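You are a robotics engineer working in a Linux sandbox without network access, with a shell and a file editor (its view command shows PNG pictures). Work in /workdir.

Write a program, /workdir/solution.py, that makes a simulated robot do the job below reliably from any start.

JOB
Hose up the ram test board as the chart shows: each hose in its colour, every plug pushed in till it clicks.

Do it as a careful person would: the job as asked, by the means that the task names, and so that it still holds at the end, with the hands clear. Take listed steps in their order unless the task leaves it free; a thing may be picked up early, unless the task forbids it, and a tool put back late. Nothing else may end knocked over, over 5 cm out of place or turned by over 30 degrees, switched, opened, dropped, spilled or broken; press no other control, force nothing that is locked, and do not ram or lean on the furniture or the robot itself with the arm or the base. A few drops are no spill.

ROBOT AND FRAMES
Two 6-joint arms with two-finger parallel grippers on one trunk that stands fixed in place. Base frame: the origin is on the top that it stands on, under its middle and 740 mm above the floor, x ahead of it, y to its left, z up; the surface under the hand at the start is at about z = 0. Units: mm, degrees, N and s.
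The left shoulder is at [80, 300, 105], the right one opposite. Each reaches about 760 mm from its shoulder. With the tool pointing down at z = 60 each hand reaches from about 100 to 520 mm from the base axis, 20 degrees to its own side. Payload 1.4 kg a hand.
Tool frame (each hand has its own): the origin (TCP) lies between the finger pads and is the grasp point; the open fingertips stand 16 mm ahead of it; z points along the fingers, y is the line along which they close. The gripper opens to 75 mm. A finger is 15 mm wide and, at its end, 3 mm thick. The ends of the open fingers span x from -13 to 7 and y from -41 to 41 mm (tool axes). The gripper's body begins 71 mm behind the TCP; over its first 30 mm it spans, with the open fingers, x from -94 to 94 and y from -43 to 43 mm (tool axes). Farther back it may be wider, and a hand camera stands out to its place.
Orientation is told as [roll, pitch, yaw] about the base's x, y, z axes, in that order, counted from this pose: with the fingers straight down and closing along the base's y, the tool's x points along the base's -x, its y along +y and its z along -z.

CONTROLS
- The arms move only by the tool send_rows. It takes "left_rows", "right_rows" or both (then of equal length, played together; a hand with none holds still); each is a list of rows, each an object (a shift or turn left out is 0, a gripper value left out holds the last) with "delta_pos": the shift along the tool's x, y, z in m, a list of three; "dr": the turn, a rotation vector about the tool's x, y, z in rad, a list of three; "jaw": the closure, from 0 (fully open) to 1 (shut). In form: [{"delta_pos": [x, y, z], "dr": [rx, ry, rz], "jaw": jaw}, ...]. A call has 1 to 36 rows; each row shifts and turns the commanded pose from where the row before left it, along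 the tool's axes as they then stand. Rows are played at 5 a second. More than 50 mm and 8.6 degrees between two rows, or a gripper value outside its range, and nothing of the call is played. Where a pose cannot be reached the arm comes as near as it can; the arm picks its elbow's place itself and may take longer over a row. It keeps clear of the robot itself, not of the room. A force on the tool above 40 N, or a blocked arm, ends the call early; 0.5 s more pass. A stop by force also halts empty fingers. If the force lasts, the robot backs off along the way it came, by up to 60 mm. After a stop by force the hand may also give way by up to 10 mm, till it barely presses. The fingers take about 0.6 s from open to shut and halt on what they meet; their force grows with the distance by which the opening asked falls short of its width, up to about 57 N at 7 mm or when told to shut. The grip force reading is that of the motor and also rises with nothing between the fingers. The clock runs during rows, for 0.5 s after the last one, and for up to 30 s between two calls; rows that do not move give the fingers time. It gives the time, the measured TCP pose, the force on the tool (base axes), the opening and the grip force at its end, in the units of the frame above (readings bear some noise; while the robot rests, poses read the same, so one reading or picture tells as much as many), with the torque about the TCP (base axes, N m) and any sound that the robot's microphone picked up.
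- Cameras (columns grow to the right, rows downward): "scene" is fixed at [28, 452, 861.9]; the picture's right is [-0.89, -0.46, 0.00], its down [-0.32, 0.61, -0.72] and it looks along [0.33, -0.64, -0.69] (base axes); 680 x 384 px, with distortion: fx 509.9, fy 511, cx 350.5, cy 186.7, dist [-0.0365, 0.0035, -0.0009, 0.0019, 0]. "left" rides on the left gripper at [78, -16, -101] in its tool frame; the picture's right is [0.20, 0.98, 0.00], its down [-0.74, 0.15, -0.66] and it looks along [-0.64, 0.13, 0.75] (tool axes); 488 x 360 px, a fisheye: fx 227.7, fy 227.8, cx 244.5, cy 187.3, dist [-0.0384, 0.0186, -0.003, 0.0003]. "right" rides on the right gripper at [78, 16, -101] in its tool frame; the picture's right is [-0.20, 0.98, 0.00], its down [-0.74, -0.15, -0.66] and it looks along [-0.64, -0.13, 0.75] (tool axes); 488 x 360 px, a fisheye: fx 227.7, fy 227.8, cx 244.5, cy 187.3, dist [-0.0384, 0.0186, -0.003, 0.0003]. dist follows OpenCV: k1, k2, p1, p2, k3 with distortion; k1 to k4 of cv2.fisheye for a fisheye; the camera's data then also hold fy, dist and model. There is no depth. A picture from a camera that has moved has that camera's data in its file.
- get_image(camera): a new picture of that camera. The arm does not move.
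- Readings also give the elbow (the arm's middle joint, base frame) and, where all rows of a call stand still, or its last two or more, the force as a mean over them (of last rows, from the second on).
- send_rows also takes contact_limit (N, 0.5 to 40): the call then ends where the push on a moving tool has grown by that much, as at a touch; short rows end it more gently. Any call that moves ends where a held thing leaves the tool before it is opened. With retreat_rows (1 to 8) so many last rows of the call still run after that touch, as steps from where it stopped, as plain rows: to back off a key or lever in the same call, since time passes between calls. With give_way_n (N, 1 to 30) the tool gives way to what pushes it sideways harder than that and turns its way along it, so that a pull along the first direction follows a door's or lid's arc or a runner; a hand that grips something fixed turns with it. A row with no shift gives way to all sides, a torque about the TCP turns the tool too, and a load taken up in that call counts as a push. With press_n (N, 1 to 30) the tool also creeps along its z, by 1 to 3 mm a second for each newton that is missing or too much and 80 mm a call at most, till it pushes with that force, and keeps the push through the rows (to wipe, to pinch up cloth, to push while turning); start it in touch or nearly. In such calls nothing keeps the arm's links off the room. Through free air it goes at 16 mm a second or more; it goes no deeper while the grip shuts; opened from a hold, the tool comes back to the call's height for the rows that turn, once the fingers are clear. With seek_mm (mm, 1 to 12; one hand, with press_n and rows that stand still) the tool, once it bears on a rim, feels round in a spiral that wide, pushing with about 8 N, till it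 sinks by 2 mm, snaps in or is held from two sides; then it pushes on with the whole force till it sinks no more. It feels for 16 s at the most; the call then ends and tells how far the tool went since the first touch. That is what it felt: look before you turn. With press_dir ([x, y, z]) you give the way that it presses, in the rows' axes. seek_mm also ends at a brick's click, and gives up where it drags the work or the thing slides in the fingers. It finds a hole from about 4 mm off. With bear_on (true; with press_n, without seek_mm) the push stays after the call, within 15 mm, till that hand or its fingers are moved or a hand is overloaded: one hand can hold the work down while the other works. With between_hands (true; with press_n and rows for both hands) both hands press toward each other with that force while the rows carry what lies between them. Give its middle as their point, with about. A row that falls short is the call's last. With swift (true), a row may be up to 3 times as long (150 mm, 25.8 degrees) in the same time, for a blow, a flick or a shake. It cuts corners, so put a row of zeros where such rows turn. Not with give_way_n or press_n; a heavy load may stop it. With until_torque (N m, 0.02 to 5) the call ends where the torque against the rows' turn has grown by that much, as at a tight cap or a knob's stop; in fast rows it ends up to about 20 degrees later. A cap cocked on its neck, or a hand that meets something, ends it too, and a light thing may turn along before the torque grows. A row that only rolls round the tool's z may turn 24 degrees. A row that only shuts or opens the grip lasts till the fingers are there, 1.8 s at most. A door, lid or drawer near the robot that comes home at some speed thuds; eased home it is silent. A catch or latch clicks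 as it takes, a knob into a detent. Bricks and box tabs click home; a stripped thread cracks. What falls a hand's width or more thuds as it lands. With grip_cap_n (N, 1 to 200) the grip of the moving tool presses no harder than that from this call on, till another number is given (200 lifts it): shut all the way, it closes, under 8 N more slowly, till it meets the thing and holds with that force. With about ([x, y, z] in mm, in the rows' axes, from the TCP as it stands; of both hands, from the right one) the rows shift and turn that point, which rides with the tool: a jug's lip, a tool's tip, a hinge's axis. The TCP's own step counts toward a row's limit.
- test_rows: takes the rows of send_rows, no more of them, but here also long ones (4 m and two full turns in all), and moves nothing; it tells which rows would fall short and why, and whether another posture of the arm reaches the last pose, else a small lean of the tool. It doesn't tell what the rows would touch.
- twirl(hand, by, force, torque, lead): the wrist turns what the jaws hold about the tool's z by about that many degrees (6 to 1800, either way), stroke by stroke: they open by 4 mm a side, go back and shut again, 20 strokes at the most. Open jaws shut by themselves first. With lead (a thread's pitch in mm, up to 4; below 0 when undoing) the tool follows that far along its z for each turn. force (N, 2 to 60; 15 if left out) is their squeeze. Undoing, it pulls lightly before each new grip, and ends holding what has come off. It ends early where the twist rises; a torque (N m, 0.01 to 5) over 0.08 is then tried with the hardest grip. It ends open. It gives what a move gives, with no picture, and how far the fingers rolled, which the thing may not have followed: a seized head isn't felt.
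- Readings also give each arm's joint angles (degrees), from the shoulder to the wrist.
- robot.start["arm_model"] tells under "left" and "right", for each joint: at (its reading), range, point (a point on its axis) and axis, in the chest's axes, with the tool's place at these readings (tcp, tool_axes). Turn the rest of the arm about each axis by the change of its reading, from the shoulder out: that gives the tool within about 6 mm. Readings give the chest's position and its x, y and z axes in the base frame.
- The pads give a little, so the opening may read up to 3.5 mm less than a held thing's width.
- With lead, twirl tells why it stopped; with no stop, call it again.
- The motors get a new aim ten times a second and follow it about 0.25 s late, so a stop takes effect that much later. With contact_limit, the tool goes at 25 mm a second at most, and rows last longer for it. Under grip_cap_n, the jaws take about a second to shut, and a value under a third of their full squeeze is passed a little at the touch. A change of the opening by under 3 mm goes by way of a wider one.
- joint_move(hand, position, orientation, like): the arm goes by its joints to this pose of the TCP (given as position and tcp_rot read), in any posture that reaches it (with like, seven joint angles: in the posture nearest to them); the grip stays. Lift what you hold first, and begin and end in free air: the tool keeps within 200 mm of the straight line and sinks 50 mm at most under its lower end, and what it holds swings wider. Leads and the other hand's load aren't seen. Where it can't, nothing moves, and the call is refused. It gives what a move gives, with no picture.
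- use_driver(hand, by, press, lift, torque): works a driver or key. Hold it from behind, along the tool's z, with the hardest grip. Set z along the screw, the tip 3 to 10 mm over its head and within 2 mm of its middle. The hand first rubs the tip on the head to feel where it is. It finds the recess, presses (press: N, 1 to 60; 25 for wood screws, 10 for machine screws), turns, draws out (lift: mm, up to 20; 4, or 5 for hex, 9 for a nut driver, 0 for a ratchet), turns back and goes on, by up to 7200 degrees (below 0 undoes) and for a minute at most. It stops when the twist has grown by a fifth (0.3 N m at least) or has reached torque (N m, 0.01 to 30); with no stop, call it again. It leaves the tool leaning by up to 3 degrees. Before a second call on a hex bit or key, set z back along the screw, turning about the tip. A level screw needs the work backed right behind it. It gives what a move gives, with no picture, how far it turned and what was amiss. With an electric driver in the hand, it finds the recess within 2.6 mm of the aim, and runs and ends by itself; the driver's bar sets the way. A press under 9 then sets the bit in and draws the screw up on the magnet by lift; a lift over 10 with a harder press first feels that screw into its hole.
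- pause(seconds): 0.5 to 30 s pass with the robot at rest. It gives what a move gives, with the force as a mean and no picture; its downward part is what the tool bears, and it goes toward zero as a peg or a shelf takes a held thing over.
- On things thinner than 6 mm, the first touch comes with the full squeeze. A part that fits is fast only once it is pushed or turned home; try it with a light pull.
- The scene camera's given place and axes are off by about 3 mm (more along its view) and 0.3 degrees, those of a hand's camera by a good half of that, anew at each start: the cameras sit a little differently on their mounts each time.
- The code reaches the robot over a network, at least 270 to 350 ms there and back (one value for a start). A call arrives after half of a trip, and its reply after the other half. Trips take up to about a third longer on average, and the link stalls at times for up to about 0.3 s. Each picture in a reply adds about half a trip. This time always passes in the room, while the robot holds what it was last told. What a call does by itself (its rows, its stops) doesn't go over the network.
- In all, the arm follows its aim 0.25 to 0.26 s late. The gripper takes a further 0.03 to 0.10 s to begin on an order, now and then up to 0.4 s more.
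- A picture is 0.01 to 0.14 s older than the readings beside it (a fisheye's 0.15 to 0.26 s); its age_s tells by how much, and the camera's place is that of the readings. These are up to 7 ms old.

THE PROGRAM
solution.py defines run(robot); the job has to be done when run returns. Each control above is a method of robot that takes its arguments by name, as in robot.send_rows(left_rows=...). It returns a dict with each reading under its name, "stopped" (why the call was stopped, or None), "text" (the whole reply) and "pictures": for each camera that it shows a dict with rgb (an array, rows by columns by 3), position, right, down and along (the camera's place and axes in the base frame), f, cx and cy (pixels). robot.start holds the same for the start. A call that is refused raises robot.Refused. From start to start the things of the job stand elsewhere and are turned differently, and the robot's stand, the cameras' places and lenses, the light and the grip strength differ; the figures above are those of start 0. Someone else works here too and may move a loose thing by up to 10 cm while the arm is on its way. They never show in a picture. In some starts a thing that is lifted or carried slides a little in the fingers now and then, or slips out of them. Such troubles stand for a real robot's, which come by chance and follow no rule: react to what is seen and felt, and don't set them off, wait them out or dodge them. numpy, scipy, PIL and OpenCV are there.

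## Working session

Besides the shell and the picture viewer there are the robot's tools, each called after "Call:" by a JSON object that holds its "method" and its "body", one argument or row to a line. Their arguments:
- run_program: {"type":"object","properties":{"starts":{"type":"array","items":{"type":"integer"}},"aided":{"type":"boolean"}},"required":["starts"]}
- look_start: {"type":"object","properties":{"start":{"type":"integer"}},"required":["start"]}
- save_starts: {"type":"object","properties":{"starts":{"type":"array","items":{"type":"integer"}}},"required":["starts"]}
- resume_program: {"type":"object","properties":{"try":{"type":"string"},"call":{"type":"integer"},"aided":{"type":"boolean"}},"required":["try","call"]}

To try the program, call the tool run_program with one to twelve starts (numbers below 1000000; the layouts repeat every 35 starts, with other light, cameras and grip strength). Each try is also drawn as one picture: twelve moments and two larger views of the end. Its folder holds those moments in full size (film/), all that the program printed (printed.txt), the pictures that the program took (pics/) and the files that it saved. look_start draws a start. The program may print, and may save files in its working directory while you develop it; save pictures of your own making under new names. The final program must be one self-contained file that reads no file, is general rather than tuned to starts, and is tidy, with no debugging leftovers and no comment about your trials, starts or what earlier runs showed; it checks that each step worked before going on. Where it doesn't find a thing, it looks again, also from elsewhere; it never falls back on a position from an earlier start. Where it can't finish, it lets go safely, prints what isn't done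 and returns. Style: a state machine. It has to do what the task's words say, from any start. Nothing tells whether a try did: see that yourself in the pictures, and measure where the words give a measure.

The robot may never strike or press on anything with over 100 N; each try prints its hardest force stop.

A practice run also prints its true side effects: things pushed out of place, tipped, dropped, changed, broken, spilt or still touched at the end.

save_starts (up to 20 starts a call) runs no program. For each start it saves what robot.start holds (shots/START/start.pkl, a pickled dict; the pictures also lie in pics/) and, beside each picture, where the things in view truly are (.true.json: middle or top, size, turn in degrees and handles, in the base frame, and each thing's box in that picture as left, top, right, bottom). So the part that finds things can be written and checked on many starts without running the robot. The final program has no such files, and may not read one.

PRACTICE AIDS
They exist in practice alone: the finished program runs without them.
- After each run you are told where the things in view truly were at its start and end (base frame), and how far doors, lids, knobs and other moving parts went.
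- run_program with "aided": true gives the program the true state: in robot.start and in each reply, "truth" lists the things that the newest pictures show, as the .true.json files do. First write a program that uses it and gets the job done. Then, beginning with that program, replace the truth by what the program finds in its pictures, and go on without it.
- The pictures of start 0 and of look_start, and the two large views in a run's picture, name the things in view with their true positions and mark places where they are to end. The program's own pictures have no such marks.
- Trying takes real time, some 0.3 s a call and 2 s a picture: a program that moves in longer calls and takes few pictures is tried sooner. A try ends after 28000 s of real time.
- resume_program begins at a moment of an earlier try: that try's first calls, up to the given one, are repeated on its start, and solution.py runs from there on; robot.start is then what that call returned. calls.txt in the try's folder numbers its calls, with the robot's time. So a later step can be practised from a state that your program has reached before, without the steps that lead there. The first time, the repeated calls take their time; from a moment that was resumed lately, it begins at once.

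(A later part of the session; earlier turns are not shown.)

```bash
cd /workdir && wc -l lib/*.py exp/00_dev.py && cat lib/10_geometry.py lib/30_room.py
```

```text
  244 lib/10_geometry.py
  135 lib/20_survey.py
  134 lib/30_room.py
  174 lib/35_plugs.py
  332 lib/40_rig.py
  508 lib/70_job.py
    4 lib/90_main.py
  160 exp/00_dev.py
 1691 total
from contextlib import suppress
from functools import reduce

import cv2
import numpy as np
from scipy.sparse.csgraph import dijkstra
from scipy.spatial.transform import Rotation as Rot

# ---------------------------------------------------------------- geometry (mm, degrees); most of it works on stacks

UP = np.array([0.0, 0.0, 1.0])
TOOL_DOWN = np.diag([-1.0, 1.0, -1.0])
RANDOM = np.random.default_rng(0)


def about(axis, deg):
    """Rotation about the x, y or z axis (0, 1, 2)."""
    a, i, j = np.radians(deg), (axis + 1) % 3, (axis + 2) % 3
    R = np.zeros(np.shape(a) + (3, 3))
    R[..., axis, axis] = 1
    R[..., i, i] = R[..., j, j] = np.cos(a)
    R[..., j, i], R[..., i, j] = np.sin(a), -np.sin(a)
    return R


def turn(vector):
    return cv2.Rodrigues(np.radians(np.asarray(vector, float)))[0]


def rotvec(R):
    return Rot.from_matrix(R).as_rotvec(degrees=True)


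def pose(R, p):
    T = np.zeros(np.broadcast_shapes(np.shape(R)[:-2], np.shape(p)[:-1]) + (4, 4))
    T[..., :3, :3], T[..., :3, 3], T[..., 3, 3] = R, p, 1
    return T


def inv(T):
    R = np.swapaxes(T[..., :3, :3], -1, -2)
    return pose(R, -(R @ T[..., :3, 3:])[..., 0])


def apply(T, points):
    """Points given in the frame T; for a stack of frames, a list of points for each."""
    origin = T[:3, 3] if T.ndim == 2 else T[..., None, :3, 3]
    return np.asarray(points, float) @ np.swapaxes(T[..., :3, :3], -1, -2) + origin


def shifted(T, by):
    return pose(T[..., :3, :3], T[..., :3, 3] + by)


def backed(T, by):
    return shifted(T, -by * T[..., :3, 2])


def nudged(T, step):
    """T turned (first three numbers) and shifted (last three) along its own axes."""
    return T @ pose(turn(step[:3]), step[3:6])


def between(A, B, t):
    return pose(A[:3, :3] @ turn(t * rotvec(A[:3, :3].T @ B[:3, :3])), A[:3, 3] + t * (B[:3, 3] - A[:3, 3]))


def gap(A, B):
    """Distance and angle between two poses."""
    cos = ((A[..., :3, :3] * B[..., :3, :3]).sum((-1, -2)) - 1) / 2
    return norm(A[..., :3, 3] - B[..., :3, 3]), np.degrees(np.arccos(np.clip(cos, -1, 1)))


def norm(v):
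    return np.sqrt(dot(v, v))


def dot(a, b):
    return np.einsum('...i,...i', a, b)


def unit(v):
    v = np.asarray(v, float)
    return v / np.maximum(norm(v), 1e-9)[..., None]


def heading(v):
    return np.degrees(np.arctan2(v[..., 1], v[..., 0]))


def toward(deg):
    return about(2, deg)[..., 0]


def wrap(deg):
    return (deg + 180) % 360 - 180


def spread(low, high, n):
    return RANDOM.uniform(low, high, (n, *np.shape(low)))


def sphere(n):
    """Directions spread evenly all round."""
    z = np.linspace(-1, 1, n)[:, None]
    return toward(137.508 * np.arange(n)) * np.sqrt(1 - z * z) + z * UP


def facing(yaw, lean, roll=0.0):
    """Tool axes with the fingers leaning forward from straight down, toward the heading yaw."""
    return about(2, yaw) @ about(1, -lean) @ TOOL_DOWN @ about(2, roll)


def jacobian(f, x, step):
    y = f(x)
    return y, np.array([(f(x + step * e) - y) / step for e in np.eye(len(x))]).T


# ---------------------------------------------------------------- arm kinematics

SIDE = {'left': -1.0, 'right': 1.0}
OTHER = {'left': 'right', 'right': 'left'}
LOW = np.array([-148.0, -88.0, 20.0, -88.0, 2.0, -118.0])
HIGH = np.array([173.0, 118.0, 175.0, 88.0, 178.0, 118.0])
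UPPER_ARM, FOREARM, WRIST_LINK = 264.0, np.array([245.0, 0.0, 60.0]), 74.0
FLANGE = np.array([[0.0, 0.0, 1.0], [0.0, 1.0, 0.0], [-1.0, 0.0, 0.0]])
WRIST_TO_TCP = np.array([44.0, 0.0, 166.3])
DRAWN_FOOT = {hand: np.array([60.0, -300.0 * side, 105.0]) for hand, side in SIDE.items()}
FOOT = dict(DRAWN_FOOT)  # where each arm truly stands, as far as the survey knows


def chain(hand, q):
    """The places of shoulder, elbow and the two wrist joints, their axes, and the tool's pose."""
    s, q = SIDE[hand], np.moveaxis(np.asarray(q, float), -1, 0)
    R = about(2, s * q[0])
    across, shoulder = R[..., 1], FOOT[hand] + 20 * R[..., 0]
    R = R @ about(1, q[1])
    elbow = shoulder + UPPER_ARM * R[..., 2]
    R = R @ about(1, q[2] - 90)
    bend = elbow + R @ FOREARM
    R = R @ about(1, q[3])
    wrist, swing = bend + WRIST_LINK * R[..., 0], -s * R[..., 2]
    R = R @ about(2, -s * (q[4] - 90)) @ about(0, s * q[5]) @ FLANGE
    return (np.stack([shoulder, elbow, bend, wrist], -2), np.stack([across, across, across, swing], -2),
            pose(R, wrist + R @ WRIST_TO_TCP))


def forward(hand, q):
    return chain(hand, q)[2]


def inverse(hand, T):
    """Joint angles for a tool pose; where it is out of reach, the elbow's lies beyond its range."""
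    s, R = SIDE[hand], T[..., :3, :3]
    wrist = T[..., :3, 3] - R @ WRIST_TO_TCP - FOOT[hand]
    base = heading(wrist)
    M = about(2, -base) @ R @ FLANGE.T
    swing = np.arcsin(np.clip(M[..., 1, 0], -1, 1))
    dip, roll = np.arctan2(-M[..., 2, 0], M[..., 0, 0]), np.arctan2(-M[..., 1, 2], M[..., 1, 1])
    r, z = norm(wrist[..., :2]) - 20 - WRIST_LINK * np.cos(dip), wrist[..., 2] + WRIST_LINK * np.sin(dip)
    a, b, d = UPPER_ARM, norm(FOREARM), np.hypot(r, z)
    lift = np.arctan2(r, z) - np.arccos(np.clip((a * a + d * d - b * b) / (2 * a * d), -1, 1))
    elbow = np.arccos(np.clip((d * d - a * a - b * b) / (2 * a * b), -1, 1)) + np.arctan2(FOREARM[2], FOREARM[0])
    return np.degrees(np.stack([s * np.radians(base), lift, elbow, dip - lift - elbow + np.pi / 2,
                                np.pi / 2 - s * swing, s * roll], -1))


def slack(q):
    """How far the joint nearest to an end of its range is from it."""
    return np.minimum(q - LOW, HIGH - q).min(-1)


def gravity_torques(hand, q):
    """Rough load (N m) on the four joints that gravity bends."""
    joints, axes, T = chain(hand, q)
    shoulder, elbow, bend, wrist = np.moveaxis(joints, -2, 0)
    centres = np.stack([(shoulder + elbow) / 2, (elbow + bend) / 2, wrist, wrist + 10 * T[..., :3, 2],
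                        wrist + T[..., :3, :3] @ [5, 0, 75]], -2)
    carried = np.triu(np.tile([1.4, 1.0, 0.45, 0.4, 0.7], (4, 1)))
    levers = carried @ centres - carried.sum(1)[:, None] * joints
    return 9.81e-3 * (levers[..., 0] * axes[..., 1] - levers[..., 1] * axes[..., 0])


# ---------------------------------------------------------------- cameras

class Picture:
    """A picture with its lens model; T is the camera's pose (right, down, along)."""

    def __init__(self, data):
        self.rgb = data['rgb']
        self.f, self.centre = np.array([data['f'], data['fy']]), np.array([data['cx'], data['cy']]) - 0.5
        self.k, self.fisheye = np.array(data['dist'], float), data['model'] == 'fisheye'
        u, _, vt = np.linalg.svd(np.array([data['right'], data['down'], data['along']], float).T)
        self.T = pose(u @ vt, data['position'])

    def project(self, points, T=None):
        T = self.T if T is None else T
        d, k = (np.asarray(points, float) - T[:3, 3]) @ T[:3, :3], self.k
        x, y, z = d[..., 0], d[..., 1], d[..., 2]
        if self.fisheye:
            r = np.maximum(np.hypot(x, y), 1e-9)
            angle = np.arctan2(r, z)
            a2 = angle * angle
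            g = angle * (1 + a2 * (k[0] + a2 * (k[1] + a2 * (k[2] + a2 * k[3])))) / r
            u, v = x * g, y * g
        else:
            z = np.maximum(z, 1e-3)
            a, b = x / z, y / z
            r2 = a * a + b * b
            g = 1 + r2 * (k[0] + r2 * (k[1] + r2 * k[4]))
            u = a * g + 2 * k[2] * a * b + k[3] * (r2 + 2 * a * a)
            v = b * g + k[2] * (r2 + 2 * b * b) + 2 * k[3] * a * b
        return np.stack([u, v], -1) * self.f + self.centre

    def rays(self, pixels):
        m, k = (np.asarray(pixels, float) - self.centre) / self.f, self.k
        if self.fisheye:
            r = np.maximum(norm(m), 1e-9)
            angle = r
            for _ in range(8):
                a2 = angle * angle
                angle = r / (1 + a2 * (k[0] + a2 * (k[1] + a2 * (k[2] + a2 * k[3]))))
            d = np.concatenate([m * (np.sin(angle) / r)[..., None], np.cos(angle)[..., None]], -1)
        else:
            m = cv2.undistortPoints(m.reshape(-1, 1, 2), np.eye(3), k).reshape(m.shape)
            d = unit(np.concatenate([m, np.ones(m.shape[:-1] + (1,))], -1))
        return d @ self.T[:3, :3].T

    def on_level(self, pixels, z):
        """Where the rays through these pixels meet the level z."""
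        d, eye = self.rays(pixels), self.T[:3, 3]
        return eye + d * ((z - eye[2]) / np.minimum(d[..., 2], -1e-3))[..., None]

    def sample(self, points, image=None, T=None):
        """The picture's values (or those of an image of its size) at a grid of points in the room."""
        uv = self.project(points, T).astype(np.float32)
        image = self.rgb.astype(np.float32) if image is None else image
        return cv2.remap(image, uv[..., 0], uv[..., 1], cv2.INTER_LINEAR)


def level_grid(centre, half_x, half_y, step):
    x, y = np.meshgrid(np.arange(-half_x, half_x + 1e-6, step), np.arange(-half_y, half_y + 1e-6, step), indexing='ij')
    return np.stack([x, y, np.zeros_like(x)], -1) + centre



# ---------------------------------------------------------------- shapes: hands, arms, hoses and what is in the way

HOSE_LENGTH, PLUG_LENGTH, PLUG_RADIUS, PIN_LENGTH = 290.0, 42.0, 7.5, 8.0
OPENING = 75.0

# Balls as x, y, z, radius and the room that they want; a finger's y counts from its pad.
FINGER = np.array([[x, r - 0.5, z, r, room] for z, r, room, xs in (
    (14, 2, 2, (2, -8)), (4, 4.5, 3, (1, -9, -18)), (-12, 8.5, 5, (-3, -17, -30)), (-32, 13.5, 7, (-8, -28, -46)),
    (-48, 14, 9, (-10, -35, -58, -80))) for x in xs])
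PALM = np.array([[x, y, -70, 19, 10] for x in (-14, -45, -77) for y in (-31, 0, 31)]
                + [[-44, 0, z, 30, 12] for z in (-105, -140)]
                + [[25, 5, -120, 11, 10], [55, 10, -115, 11, 10], [85, 16, -110, 18, 10]], float)
LINK_RADII = np.array([38, 35, 35, 40, 36, 36, 36, 40, 55, 42, 42, 42, 50, 50], float)
FINGERS, HAND, NEAR_LINKS = 2 * len(FINGER), 2 * len(FINGER) + len(PALM), 4

# Boxes in the board's frame, as two corners: its plate and blocks, then the wall and the neighbours.
BLOCKS = np.array([[[-97, -180, -50], [97, 180, 10]], [[29, -178, 0], [71, 178, 42]],
                   [[-81, -134, 0], [-39, 76, 44]], [[-39, -110, 0], [-12, 10, 38]], [[-88, 124, 0], [-35, 164, 44]]], float)
AROUND = np.array([[[325, -2000, 0], [900, 2000, 900]], [[-130, 540, 0], [900, 2000, 70]],
                   [[110, 480, 0], [900, 2000, 300]], [[-50, -2000, 0], [900, -500, 900]]], float)
CHART, CHART_SLOPE = np.array([[120, -218, -50], [400, 218, 270]], float), 0.45
TRUNK = np.array([[0, 0, 20, 60], [0, 0, 55, 58], [0, 0, 90, 52]] + [[-0.3 * s, 0, 120 + s, 36] for s in range(0, 500, 35)])


def arm_balls(hand, q, opening):
    """Centres, radii and wanted room of the balls that stand for an arm, and its tool's pose."""
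    joints, axes, T = chain(hand, q)
    shoulder, elbow, bend, wrist = np.moveaxis(joints, -2, 0)
    motor, base = -SIDE[hand] * axes[..., 3, :], FOOT[hand] + 0 * wrist
    crook = 45 * np.cross(unit(bend - elbow), axes[..., 0, :])
    links = [wrist, wrist + 35 * motor, wrist + 62 * motor, bend]
    links += [bend + t * (elbow - bend) + t * crook for t in (0.2, 0.4, 0.6, 0.8)]
    links += [elbow + t * (shoulder - elbow) for t in (0, 0.25, 0.5, 0.75)] + [base, base - 54 * UP]
    finger = FINGER + [0, opening / 2, 0, 0, 0]
    parts = np.concatenate([finger, finger * [1, -1, 1, 1, 1], PALM * [1, SIDE[hand], 1, 1, 1]])
    return (np.concatenate([apply(T, parts[:, :3]), np.stack(links, -2)], -2), np.r_[parts[:, 3], LINK_RADII],
            np.r_[parts[:, 4], np.full(len(links), 15.0)], T)


def box_distance(points, box):
    d = np.abs(points - box.mean(0)) - (box[1] - box[0]) / 2
    return norm(np.maximum(d, 0)) + np.minimum(np.maximum(np.maximum(d[..., 0], d[..., 1]), d[..., 2]), 0)


def ball_distance(points, centres, radii):
    """From each point to the nearest of the balls."""
    a, b = points.astype(np.float32), centres.astype(np.float32)
    squares = dot(a, a)[..., None] + dot(b, b)[..., None, :] - 2 * a @ np.swapaxes(b, -1, -2)
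    return (np.sqrt(np.maximum(squares, 0)) - np.asarray(radii, np.float32)).min(-1)


def along(plug, s):
    """The point on a plug's axis s behind its tip. A plug's pose has its origin at the tip and z toward the hose."""
    return plug[..., :3, 3] + s * plug[..., :3, 2]


def leaning(plug):
    """The way that a hose leaves a held plug: it is bent somewhat away from the hand, along the plug's x."""
    return unit(plug[..., :3, 2] + 0.35 * plug[..., :3, 0])


def hanging(plug, drift=None):
    """The tip of the far plug of a hose that dangles from this one, and points along that hose.

    Drift is how far that tip was seen to be off its usual place: outward, sideways and up."""
    lean = leaning(plug)
    rise, rises = np.degrees(np.arcsin(np.clip(lean[..., 2], -1, 1))), [-90, -65, -20, 10, 40, 70]
    out, drop = np.interp(rise, rises, [0, 60, 110, 128, 136, 132]), np.interp(rise, rises, [353, 338, 300, 268, 235, 205])
    offset = np.stack([out, 0 * out, -drop], -1) + (0 if drift is None else drift)
    tip = along(plug, 21) + (about(2, heading(lean)) @ offset[..., None])[..., 0]
    knots = np.stack([along(plug, PLUG_LENGTH), along(plug, PLUG_LENGTH) + 90 * lean, tip + 220 * UP, tip], -2)
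    t = np.linspace(0.15, 1, 14)[:, None]
    return tip, np.hstack([(1 - t) ** 3, 3 * t * (1 - t) ** 2, 3 * t * t * (1 - t), t ** 3]) @ knots


def arch(a, b):
    """Points along a hose that stands between the ports at a and b."""
    t = np.linspace(0, np.pi, 25)[:, None]
    height = 2 * HOSE_LENGTH / np.pi - norm(b - a) / 2 - 4
    return (a + b) / 2 + np.cos(t) * (a - b) / 2 + UP * (PLUG_LENGTH - PIN_LENGTH + height * np.sin(t))


class Room:
    """The things that stand still: table, board, chart, the robot's trunk and the hoses that are in."""

    def __init__(self, survey):
        self.survey, self.chart = survey, CHART * [1, 3, 1]
        self.links, self.free = [], np.ones(len(PORTS), bool)

    def board_found(self):
        self.chart = CHART

    def occupy(self, port, taken=True):
        self.free[list(PORTS).index(port)] = not taken

    def to_chart(self, points):
        p = apply(inv(self.survey.board()), points)
        return 0.91 * box_distance(p - CHART_SLOPE * p[..., 2:] * [1, 0, 0], self.chart)

    def things(self, points):
        """Distance from the nearest hard thing on the table."""
        p, d = apply(inv(self.survey.board()), points), self.to_chart(points)
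        for box in (*BLOCKS, *AROUND):
            d = np.minimum(d, box_distance(p, box))
        d = np.minimum(d, ball_distance(points, TRUNK[:, :3], TRUNK[:, 3]))
        if not self.free.all():
            plugs = PORT_POINTS[~self.free][:, None] + np.outer([7, 17, 27], UP)
            d = np.minimum(d, ball_distance(p, plugs.reshape(-1, 3), PLUG_RADIUS))
        return d

    def hard(self, points):
        return np.minimum(self.things(points), points[..., 2])

    def resting(self, points):
        """These points, each at the height of the axis of a plug that lies there on the table or the board."""
        p, z = apply(inv(self.survey.board()), points)[..., :2], 0.0
        for low, high in BLOCKS:
            z = np.maximum(z, high[2] * ((p > low[:2]) & (p < high[:2])).all(-1))
        return points * [1, 1, 0] + np.multiply.outer(z + PLUG_RADIUS, UP)

    def arches(self):
        return np.reshape([arch(*map(self.survey.port, link)) for link in self.links], (-1, 3))

    def soft(self, points):
        """Distance from the nearest hose that is in."""
        return ball_distance(points, self.arches(), 4.0) if self.links else np.full(points.shape[:-1], 999.0)

    def leeway(self, points, ends, balls, above=0.0):
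        """How near the lines from near these points to their ends come to a ball or, above that height, a thing."""
        line = (points + 18 * unit(ends - points))[..., None, :]
        line = line + np.linspace(0, 1, 24)[:, None] ** 1.5 * (ends[..., None, :] - line)
        return np.minimum(ball_distance(line, *balls), np.where(line[..., 2] > above, self.things(line), 99)).min(-1)
```

```bash
cd /workdir && cat lib/40_rig.py
```

```text
# ---------------------------------------------------------------- moving the arms

SHAKE = np.outer([1, -1, 0.7, -0.7, 0.45, -0.45, 0.2, 0], [0.7, 0.8, 0.8, 1.0, 1.0, 1.2])
REST = np.array([-35.0, -30.0, 125.0, 45.0, 90.0, 0.0])
LEVERS = np.array([1, 1, 0.8, 0.6, 0.5, 0.4])
SOFTNESS = np.array([0.8, 0.78, 0.85, 5.9, 6.6, 6.5])  # degrees for each N m
HOSE_GRIP, PLUG_GRIP, MORE_THAN_PLUG = 2.0, 10.0, 17.8


class Setback(Exception):
    """A step could not be planned, or did not do what it should."""


def effort(hand, a, b):
    """How many rows at full speed it takes from the joint angles a to b, if these are near each other."""
    distance, angle = gap(forward(hand, a), forward(hand, b))
    return np.maximum(np.maximum(distance / 42, angle / 7.5), np.abs(b - a).max(-1) / 11)


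def timed(knots, pace=1.0, ramp=2):
    """Each hand's joint angles, row by row, along its knots; the speed rises and falls smoothly over ramp rows."""
    knots = {hand: np.concatenate([np.linspace(a, b, 8, endpoint=False) for a, b in zip(k, k[1:])] + [k[-1:]])
             for hand, k in knots.items()}
    ends = np.cumsum(np.r_[0, np.max([effort(hand, k[:-1], k[1:]) for hand, k in knots.items()], 0) + 1e-6])
    count = int(np.ceil(max(ends[-1] + ramp, min(ends[-1] / pace + ramp, 36), 2 * ramp)))
    t = np.arange(count) + 0.5
    s = np.cumsum(np.sin(np.pi / 2 * np.minimum(np.minimum(t, count - t) / ramp, 1)) ** 2)
    return {hand: np.array([np.interp(s / s[-1], ends / ends[-1], joint) for joint in k.T]).T for hand, k in knots.items()}


class Arm:
    """One arm, addressed in true joint angles and poses: the survey's errors are taken off each command."""

    def __init__(self, rig, hand):
        self.rig, self.hand = rig, hand
        self.aim = self.joints()
        self.doubt = 25.0
        self.grip, self.sure = None, True
        self.resting = self.adrift = False
        self.barred = np.full((1, 6), 999.0)

    def reading(self, name):
        return self.rig.state[f'{self.hand}_{name}']

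    def joints(self):
        return np.delete(self.reading('joint angles'), 2)

    def true(self, q):
        return q + self.rig.survey.error(self.hand, q)

    def goal(self):
        """The true joint angles that the arm is told to hold."""
        return self.true(self.aim)

    def tool(self):
        return forward(self.hand, self.true(self.joints()))

    def rows(self, path):
        """The rows that lead through these true joint angles, and the commanded angles after each."""
        aims = path - self.rig.survey.error(self.hand, path - self.rig.survey.error(self.hand, path))
        poses = forward(self.hand, np.vstack([self.aim, aims]))
        return [{'delta_pos': (D[:3, 3] / 1000).tolist(), 'dr': np.radians(rotvec(D[:3, :3])).tolist()}
                for D in inv(poses[:-1]) @ poses[1:]], aims

    def move(self, *poses, pace=1.0, ramp=2, shake=0.0, **options):
        """A straight move through the poses; a dying shake at its end works the joints through their friction."""
        poses = [forward(self.hand, self.goal()), *poses]
        knots = inverse(self.hand, np.array([poses[0]] + [between(a, b, t) for a, b in zip(poses, poses[1:])
                                                          for t in (1 / 3, 2 / 3, 1)]))
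        if slack(knots[1:]).min() < min(-1, slack(knots[0]) - 1):
            raise Setback('a pose is out of reach')
        path = timed({self.hand: knots}, pace, ramp)[self.hand]
        self.rig.play({self.hand: np.vstack([path, path[-1] + shake * SHAKE]) if shake else path}, **options)

    def settle(self, tool, **options):
        """Goes to a pose as exactly as the joints allow; returns by how much the command has to lie off it."""
        bias = np.zeros(3)
        for attempt in range(3):
            self.move(shifted(tool, bias), pace=0.5, shake=0.7 if attempt else 1.0, **options)
            miss = tool[:3, 3] - self.tool()[:3, 3]
            if norm(miss) < 1.3 or attempt == 2:
                break
            bias += 0.7 * miss
        return bias

    def jaws(self, opening):
        """Opens the fingers so wide, or shuts them; returns the opening that they come to."""
        if opening:
            self.grip = None
        self.rig.play({self.hand: np.tile(self.goal(), (3, 1))}, opening=opening)
        return self.reading('opening')

    def sync(self):
        """After a stop the commanded pose is known only roughly: a move by the joints, on the spot, sets it anew."""
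        if self.adrift:
            self.adrift, aim = False, self.joints()
            with suppress(self.rig.robot.Refused):
                self.rig.take(self.rig.robot.joint_move(hand=self.hand, position=self.reading('position'),
                                                        orientation=self.reading('tcp_rot'), like=self.reading('joint angles')))
                self.aim = aim

    def bear(self, plug, offsets, tilts, forces):
        """Leads the held plug through these offsets and tilts about its tip, pressing it down with these forces.

        Each joint is told to go on by as much as its share of the force bends it, so that the plug stays upright."""
        plugs = pose(Rot.from_rotvec(tilts, degrees=True).as_matrix() @ plug[:3, :3], plug[:3, 3] + offsets)
        path = inverse(self.hand, plugs @ inv(self.grip))
        levers = -0.18 / np.pi * jacobian(lambda q: (forward(self.hand, q) @ self.grip)[2:3, 3], path[0], 0.01)[1][0]
        self.rig.play({self.hand: path + np.outer(forces, levers * SOFTNESS)})

    def feel(self, plug, radius, rows):
        """Sets the plug down lightly and rubs its tip round in a dying spiral, so that it drops into a hole nearby."""
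        k = np.arange(rows)
        offsets = toward(60.0 * k) * np.interp(k, [5, 8, rows - 1], [0, radius, 0])[:, None]
        self.bear(plug, offsets + np.outer(np.interp(k, [0, 4], [5, -2]), UP), 0 * offsets, np.interp(k, [2, 5], [0, 2]))

    def push(self, plug, force, tilt):
        """Pushes the plug down and eases off again, rocking it meanwhile so that it does not jam."""
        ramp, rocking = int(force / 3) + 1, int(5 * tilt)
        k = np.arange(2 * ramp + rocking)
        tilts = toward(60.0 * k) * np.interp(k, [1, ramp + 0.7 * rocking, ramp + rocking + 2], [0, tilt, 0])[:, None]
        self.bear(plug, -6 * UP, tilts, np.interp(k, [-1, ramp - 1, ramp + rocking - 1, k[-1]], [2, force, force, 0]))


class Rig:
    """The robot's two arms and their cameras, with the means to plan their moves."""

    def __init__(self, robot):
        self.robot, self.state = robot, robot.start
        FOOT.update(DRAWN_FOOT)
        self.arms = {hand: Arm(self, hand) for hand in SIDE}
        self.survey = Survey({hand: inv(forward(hand, arm.joints())) @ Picture(robot.start['pictures'][hand]).T
                              for hand, arm in self.arms.items()})
        self.room = Room(self.survey)
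        self.woods = {hand: [] for hand in SIDE}
        self.dangling = self.drift = self.anchor = None
        self.sounds = ''

    def take(self, reply):
        self.state = {**self.state, **reply}
        self.sounds += str(reply.get('heard') or '')
        return reply

    def check_grips(self):
        for hand, arm in self.arms.items():
            if arm.grip is not None and arm.reading('opening') < HOSE_GRIP:
                arm.grip = None
                raise Setback(f'the plug has slipped from the {hand} hand')
            if arm.grip is not None and arm.reading('opening') < PLUG_GRIP and arm.sure:
                arm.grip, arm.sure = backed(arm.grip, 25), False
                raise Setback(f'the plug has slid through the {hand} hand')

    def play(self, paths, opening=None, **options):
        """Plays paths of true joint angles together."""
        plans = {hand: self.arms[hand].rows(path) for hand, path in paths.items()}
        if opening is not None:
            for rows, _ in plans.values():
                rows[0]['jaw'] = float(1 - opening / OPENING)
        for i in range(0, min(map(len, paths.values())), 36):
            reply = self.take(self.robot.send_rows(
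                **{f'{hand}_rows': rows[i:i + 36] for hand, (rows, _) in plans.items()}, **options))
            barred = [hand for hand in paths if any(key.startswith(f'{hand} hand out of reach') for key in reply)]
            for hand, (_, aims) in plans.items():
                self.arms[hand].aim, self.arms[hand].resting = aims[i:i + 36][-1], False
            for hand in SIDE if reply['stopped'] else barred:
                arm = self.arms[hand]
                arm.aim, arm.adrift = arm.joints(), True
                if hand in barred:
                    arm.barred = np.vstack([arm.barred, arm.goal()])
            self.check_grips()
            if reply['stopped'] or barred:
                raise Setback('a move was cut short')

    def pause(self, seconds):
        self.take(self.robot.pause(seconds=seconds))
        self.check_grips()

    def look(self, hand, reach=12):
        """A new picture from a hand, with the best estimate of its true pose."""
        picture = Picture(self.take(self.robot.get_image(camera=hand))['pictures'][hand])
        read = shifted(picture.T @ inv(self.survey.mounts[hand]), FOOT[hand] - DRAWN_FOOT[hand])
        picture.hand, picture.q = hand, inverse(hand, read)
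        picture.ports = self.survey.learn(hand, picture.q, picture, self.room.free, reach)
        self.woods[hand] += [wood for wood in [wood_colour(picture.rgb)] if wood is not None]
        picture.shares = shares(picture.rgb * (WOOD / np.median(self.woods[hand] or [WOOD], 0)))
        picture.arms = [arm_balls(h, arm.true(arm.joints()), arm.reading('opening'))[:2] for h, arm in self.arms.items()]
        return picture

    def crowding(self, joints, extra=0.0, opening=None, reaching=False, alone=False):
        """How tight these stacks of joint angles are, by hand: 0 is roomy, and at 1 something touches.

        A hand that is reaching may touch the hanging hose; one that is alone minds neither that nor the other arm."""
        worst, shapes, ends = 0.0, {}, []
        for hand, arm in self.arms.items():
            width = opening if hand in joints and opening and arm.grip is None else arm.reading('opening')
            shapes[hand] = arm_balls(hand, joints.get(hand, arm.goal()), width)
            if arm.grip is not None:
                ends.append(shapes[hand][3] @ arm.grip)
        for hand, q in joints.items():
            (centres, radii, room, _), (others, other_radii, _, _) = shapes[hand], shapes[OTHER[hand]]
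            room = room + extra + self.arms[hand].doubt
            moving, size = centres[..., :-2, :], radii[:-2]
            own = ball_distance(centres[..., :HAND, :], centres[..., HAND + NEAR_LINKS + 1:, :], radii[HAND + NEAR_LINKS + 1:])
            tight = [1 - (self.room.hard(moving) - size) / room[:-2], (55 + extra / 2 - own + radii[:HAND]) / 23,
                     0.9 - norm((q[..., None, :] - self.arms[hand].barred) * LEVERS) / 25]
            if not alone:
                tight.append(1 - (ball_distance(moving, others, other_radii) - size - 8) / (room[:-2] + 10))
            pushed = np.maximum(8 + extra - self.room.soft(moving) + size, 0).sum(-1)
            yielding = (0.62 + extra / 40) * pushed / (pushed + 20 + 2 * extra)
            worst = reduce(np.maximum, [t.max(-1) for t in tight] + [(10 - slack(q)) / 8, yielding], worst)
        if alone:
            return worst
        if self.anchor:
            ends.append(pose(np.eye(3), self.survey.port(self.anchor) - PIN_LENGTH * UP))
        if len(ends) == 2:
            return np.maximum(worst, (norm(along(ends[0], 77) - along(ends[1], 77)) - 200) / 60)
        if ends and not self.anchor and any(self.arms[hand].grip is not None for hand in joints):
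            worst = np.maximum(worst, np.minimum((ends[0][..., 2, 0] + 0.2) / 0.45, 0.95))  # or the hose falls over the hand
        if ends and self.dangling:
            hose = hanging(ends[0], self.drift)[1]
            (mine, my_radii, _, _), (others, other_radii, _, _) = shapes[self.dangling], shapes[OTHER[self.dangling]]
            distances = [] if reaching else [ball_distance(hose, others, other_radii)]
            if self.dangling in joints:
                distances += [self.room.hard(hose), self.room.soft(hose),
                              ball_distance(hose, mine[..., FINGERS:, :], my_radii[FINGERS:]) + 20]
            worst = reduce(np.maximum, [np.minimum(0.8 - d.min(-1) / 50, 0.98) for d in distances], worst)
        return worst

    def choose(self, poses, cost, limit=0.7, **options):
        """The index of the cheapest candidate with room. Poses go by hand, candidate and the steps of a candidate."""
        joints = {hand: inverse(hand, T if T.ndim == 4 else T[:, None]) for hand, T in poses.items()}
        order = np.flatnonzero(np.min([slack(q).min(1) for q in joints.values()], 0) > 10 - 8 * limit)
        order, best, lowest = order[np.argsort(cost[order])], None, np.inf
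        for i in range(0, len(order), 60):
            part = order[i:i + 60]
            if cost[part[0]] >= lowest:
                break
            tight = self.crowding({hand: q[part] for hand, q in joints.items()}, **options).max(1)
            total = np.where(tight < limit, cost[part] + 10 * tight ** 2, np.inf)
            if total.min() < lowest:
                best, lowest = part[total.argmin()], total.min()
        return best, lowest

    def route(self, goals):
        """Waypoints from the present joint angles to the goals: the best way through a lazily checked random roadmap."""
        hands = list(goals)
        ends = np.array([[self.arms[h].goal() for h in hands], [goals[h] for h in hands]])

        def tight(nodes, extra=15.0):
            return self.crowding({h: nodes[:, i] for i, h in enumerate(hands)}, extra)

        def line(i, j):
            return np.linspace(nodes[i], nodes[j], int(lengths[i, j] / 2) + 3)

        escapes = [[inverse(h, shifted(backed(T, back), rise * UP)) for h, T in zip(hands, map(forward, hands, end))]
                   for end in ends for rise, back in ((50, 0), (110, 0), (0, 70), (70, 70), (150, 70))]
        noise = RANDOM.normal([0, -8, -5, 0, 0, 0], [15, 15, 20, 25, 20, 20], (500, len(hands), 6))
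        nodes = np.concatenate([escapes, ends[0] + spread(-0.1, 1.1, 500)[:, None, None] * (ends[1] - ends[0])
                                + noise * spread(0.2, 1.3, 500)[:, None, None]])
        nodes = np.concatenate([ends, nodes[np.argsort(np.maximum(tight(nodes), 0.4), kind='stable')[:45]]])
        lengths = norm(((nodes[:, None] - nodes) * LEVERS).reshape(len(nodes), len(nodes), -1))
        costs, checked = lengths + 25, set()
        while True:
            before = dijkstra(costs, indices=1, return_predecessors=True)[1]
            way = [0]
            while way[-1] != 1:
                way.append(before[way[-1]])
            fresh = [edge for edge in zip(way, way[1:]) if edge not in checked]
            if not fresh:
                break
            for i, j in fresh:
                costs[i, j] = costs[j, i] = costs[i, j] + 500 * (tight(line(i, j)) ** 6).sum()
                checked |= {(i, j), (j, i)}
        if max(tight(line(i, j), 0).max() for i, j in zip(way, way[1:])) > max(1, tight(ends, 0).max() + 0.2):
            raise Setback('there is no free way for the arm')
        return [dict(zip(hands, nodes[i])) for i in way]

    def travel(self, goals, shake=0.0, opening=None):
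        """Takes the arms to true joint angles, round whatever is in the way, and gently if they hold a hose."""
        for hand in goals:
            self.arms[hand].sync()
        way = self.route(goals)
        loaded = any(self.arms[hand].grip is not None for hand in goals)
        legs = [timed({hand: np.array([a[hand], b[hand]]) for hand in goals}, *((0.7, 9) if loaded else (1.0, 2)))
                for a, b in zip(way, way[1:])]
        if shake:
            legs.append({hand: q + shake * SHAKE for hand, q in goals.items()})
        while legs:
            paths = legs.pop(0)
            while legs and sum(len(p[hand]) for hand in list(goals)[:1] for p in (paths, legs[0])) <= 36:
                paths = {hand: np.vstack([paths[hand], more]) for hand, more in legs.pop(0).items()}
            self.play(paths, opening)

    def rest(self, hand):
        """Folds an arm out of the other one's way."""
        if not self.arms[hand].resting:
            joints = REST + spread(-1, 1, 3000).reshape(-1, 6) * [50, 35, 35, 35, 0, 0]
            best, _ = self.choose({hand: forward(hand, joints)}, norm(joints - REST) / 25, limit=1.0, extra=15.0)
            if best is None:
                raise Setback('there is no place to rest')
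            self.travel({hand: joints[best]})
            self.arms[hand].resting = True

    def viewpoints(self, hand, targets, near, far, count=4000):
        """Random tool poses within reach that show one of the targets, and their cameras' poses."""
        R = facing(spread(-150, 150, count), spread(-30, 75, count), spread(-40, 40, count))
        sight = (R @ unit(spread([-0.45, -0.35, 1], [-0.1, 0.35, 1], count))[..., None])[..., 0]
        eyes = RANDOM.choice(np.atleast_2d(targets), count) - sight * spread(near, far, count)[:, None]
        tools = pose(R, eyes - R @ self.survey.mount(hand)[:3, 3])
        tools = tools[slack(inverse(hand, tools)) > 8]
        return tools, tools @ self.survey.mount(hand)

    def shows(self, hand, cameras, points):
        """Which of the points lie in each camera's picture, clear of its hand."""
        d = unit(apply(inv(cameras), points))
        in_tool = d @ self.survey.mount(hand)[:3, :3].T
        return (d[..., 2] > 0.56) & (d[..., 1] > -0.95 * d[..., 2]) & (-in_tool[..., 0] < 0.6 * in_tool[..., 2])

    def detour(self, hand, tools):
        """A cost for the way from here to each of these poses."""
        return norm((inverse(hand, tools) - self.arms[hand].goal()) * LEVERS) / 100

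    def view(self, hand, tools, cost, reach=12, shake=0.0):
        """A picture from the best of these tool poses."""
        loose = np.clip(2 - gravity_torques(hand, inverse(hand, tools))[:, 0], 0, 2)  # a shoulder without load has play
        best, _ = self.choose({hand: tools}, cost + self.detour(hand, tools) + 2 * loose, limit=0.5, extra=8.0)
        if best is None:
            raise Setback('there is no place to look from')
        self.travel({hand: inverse(hand, tools[best])}, shake)
        return self.look(hand, reach)
```

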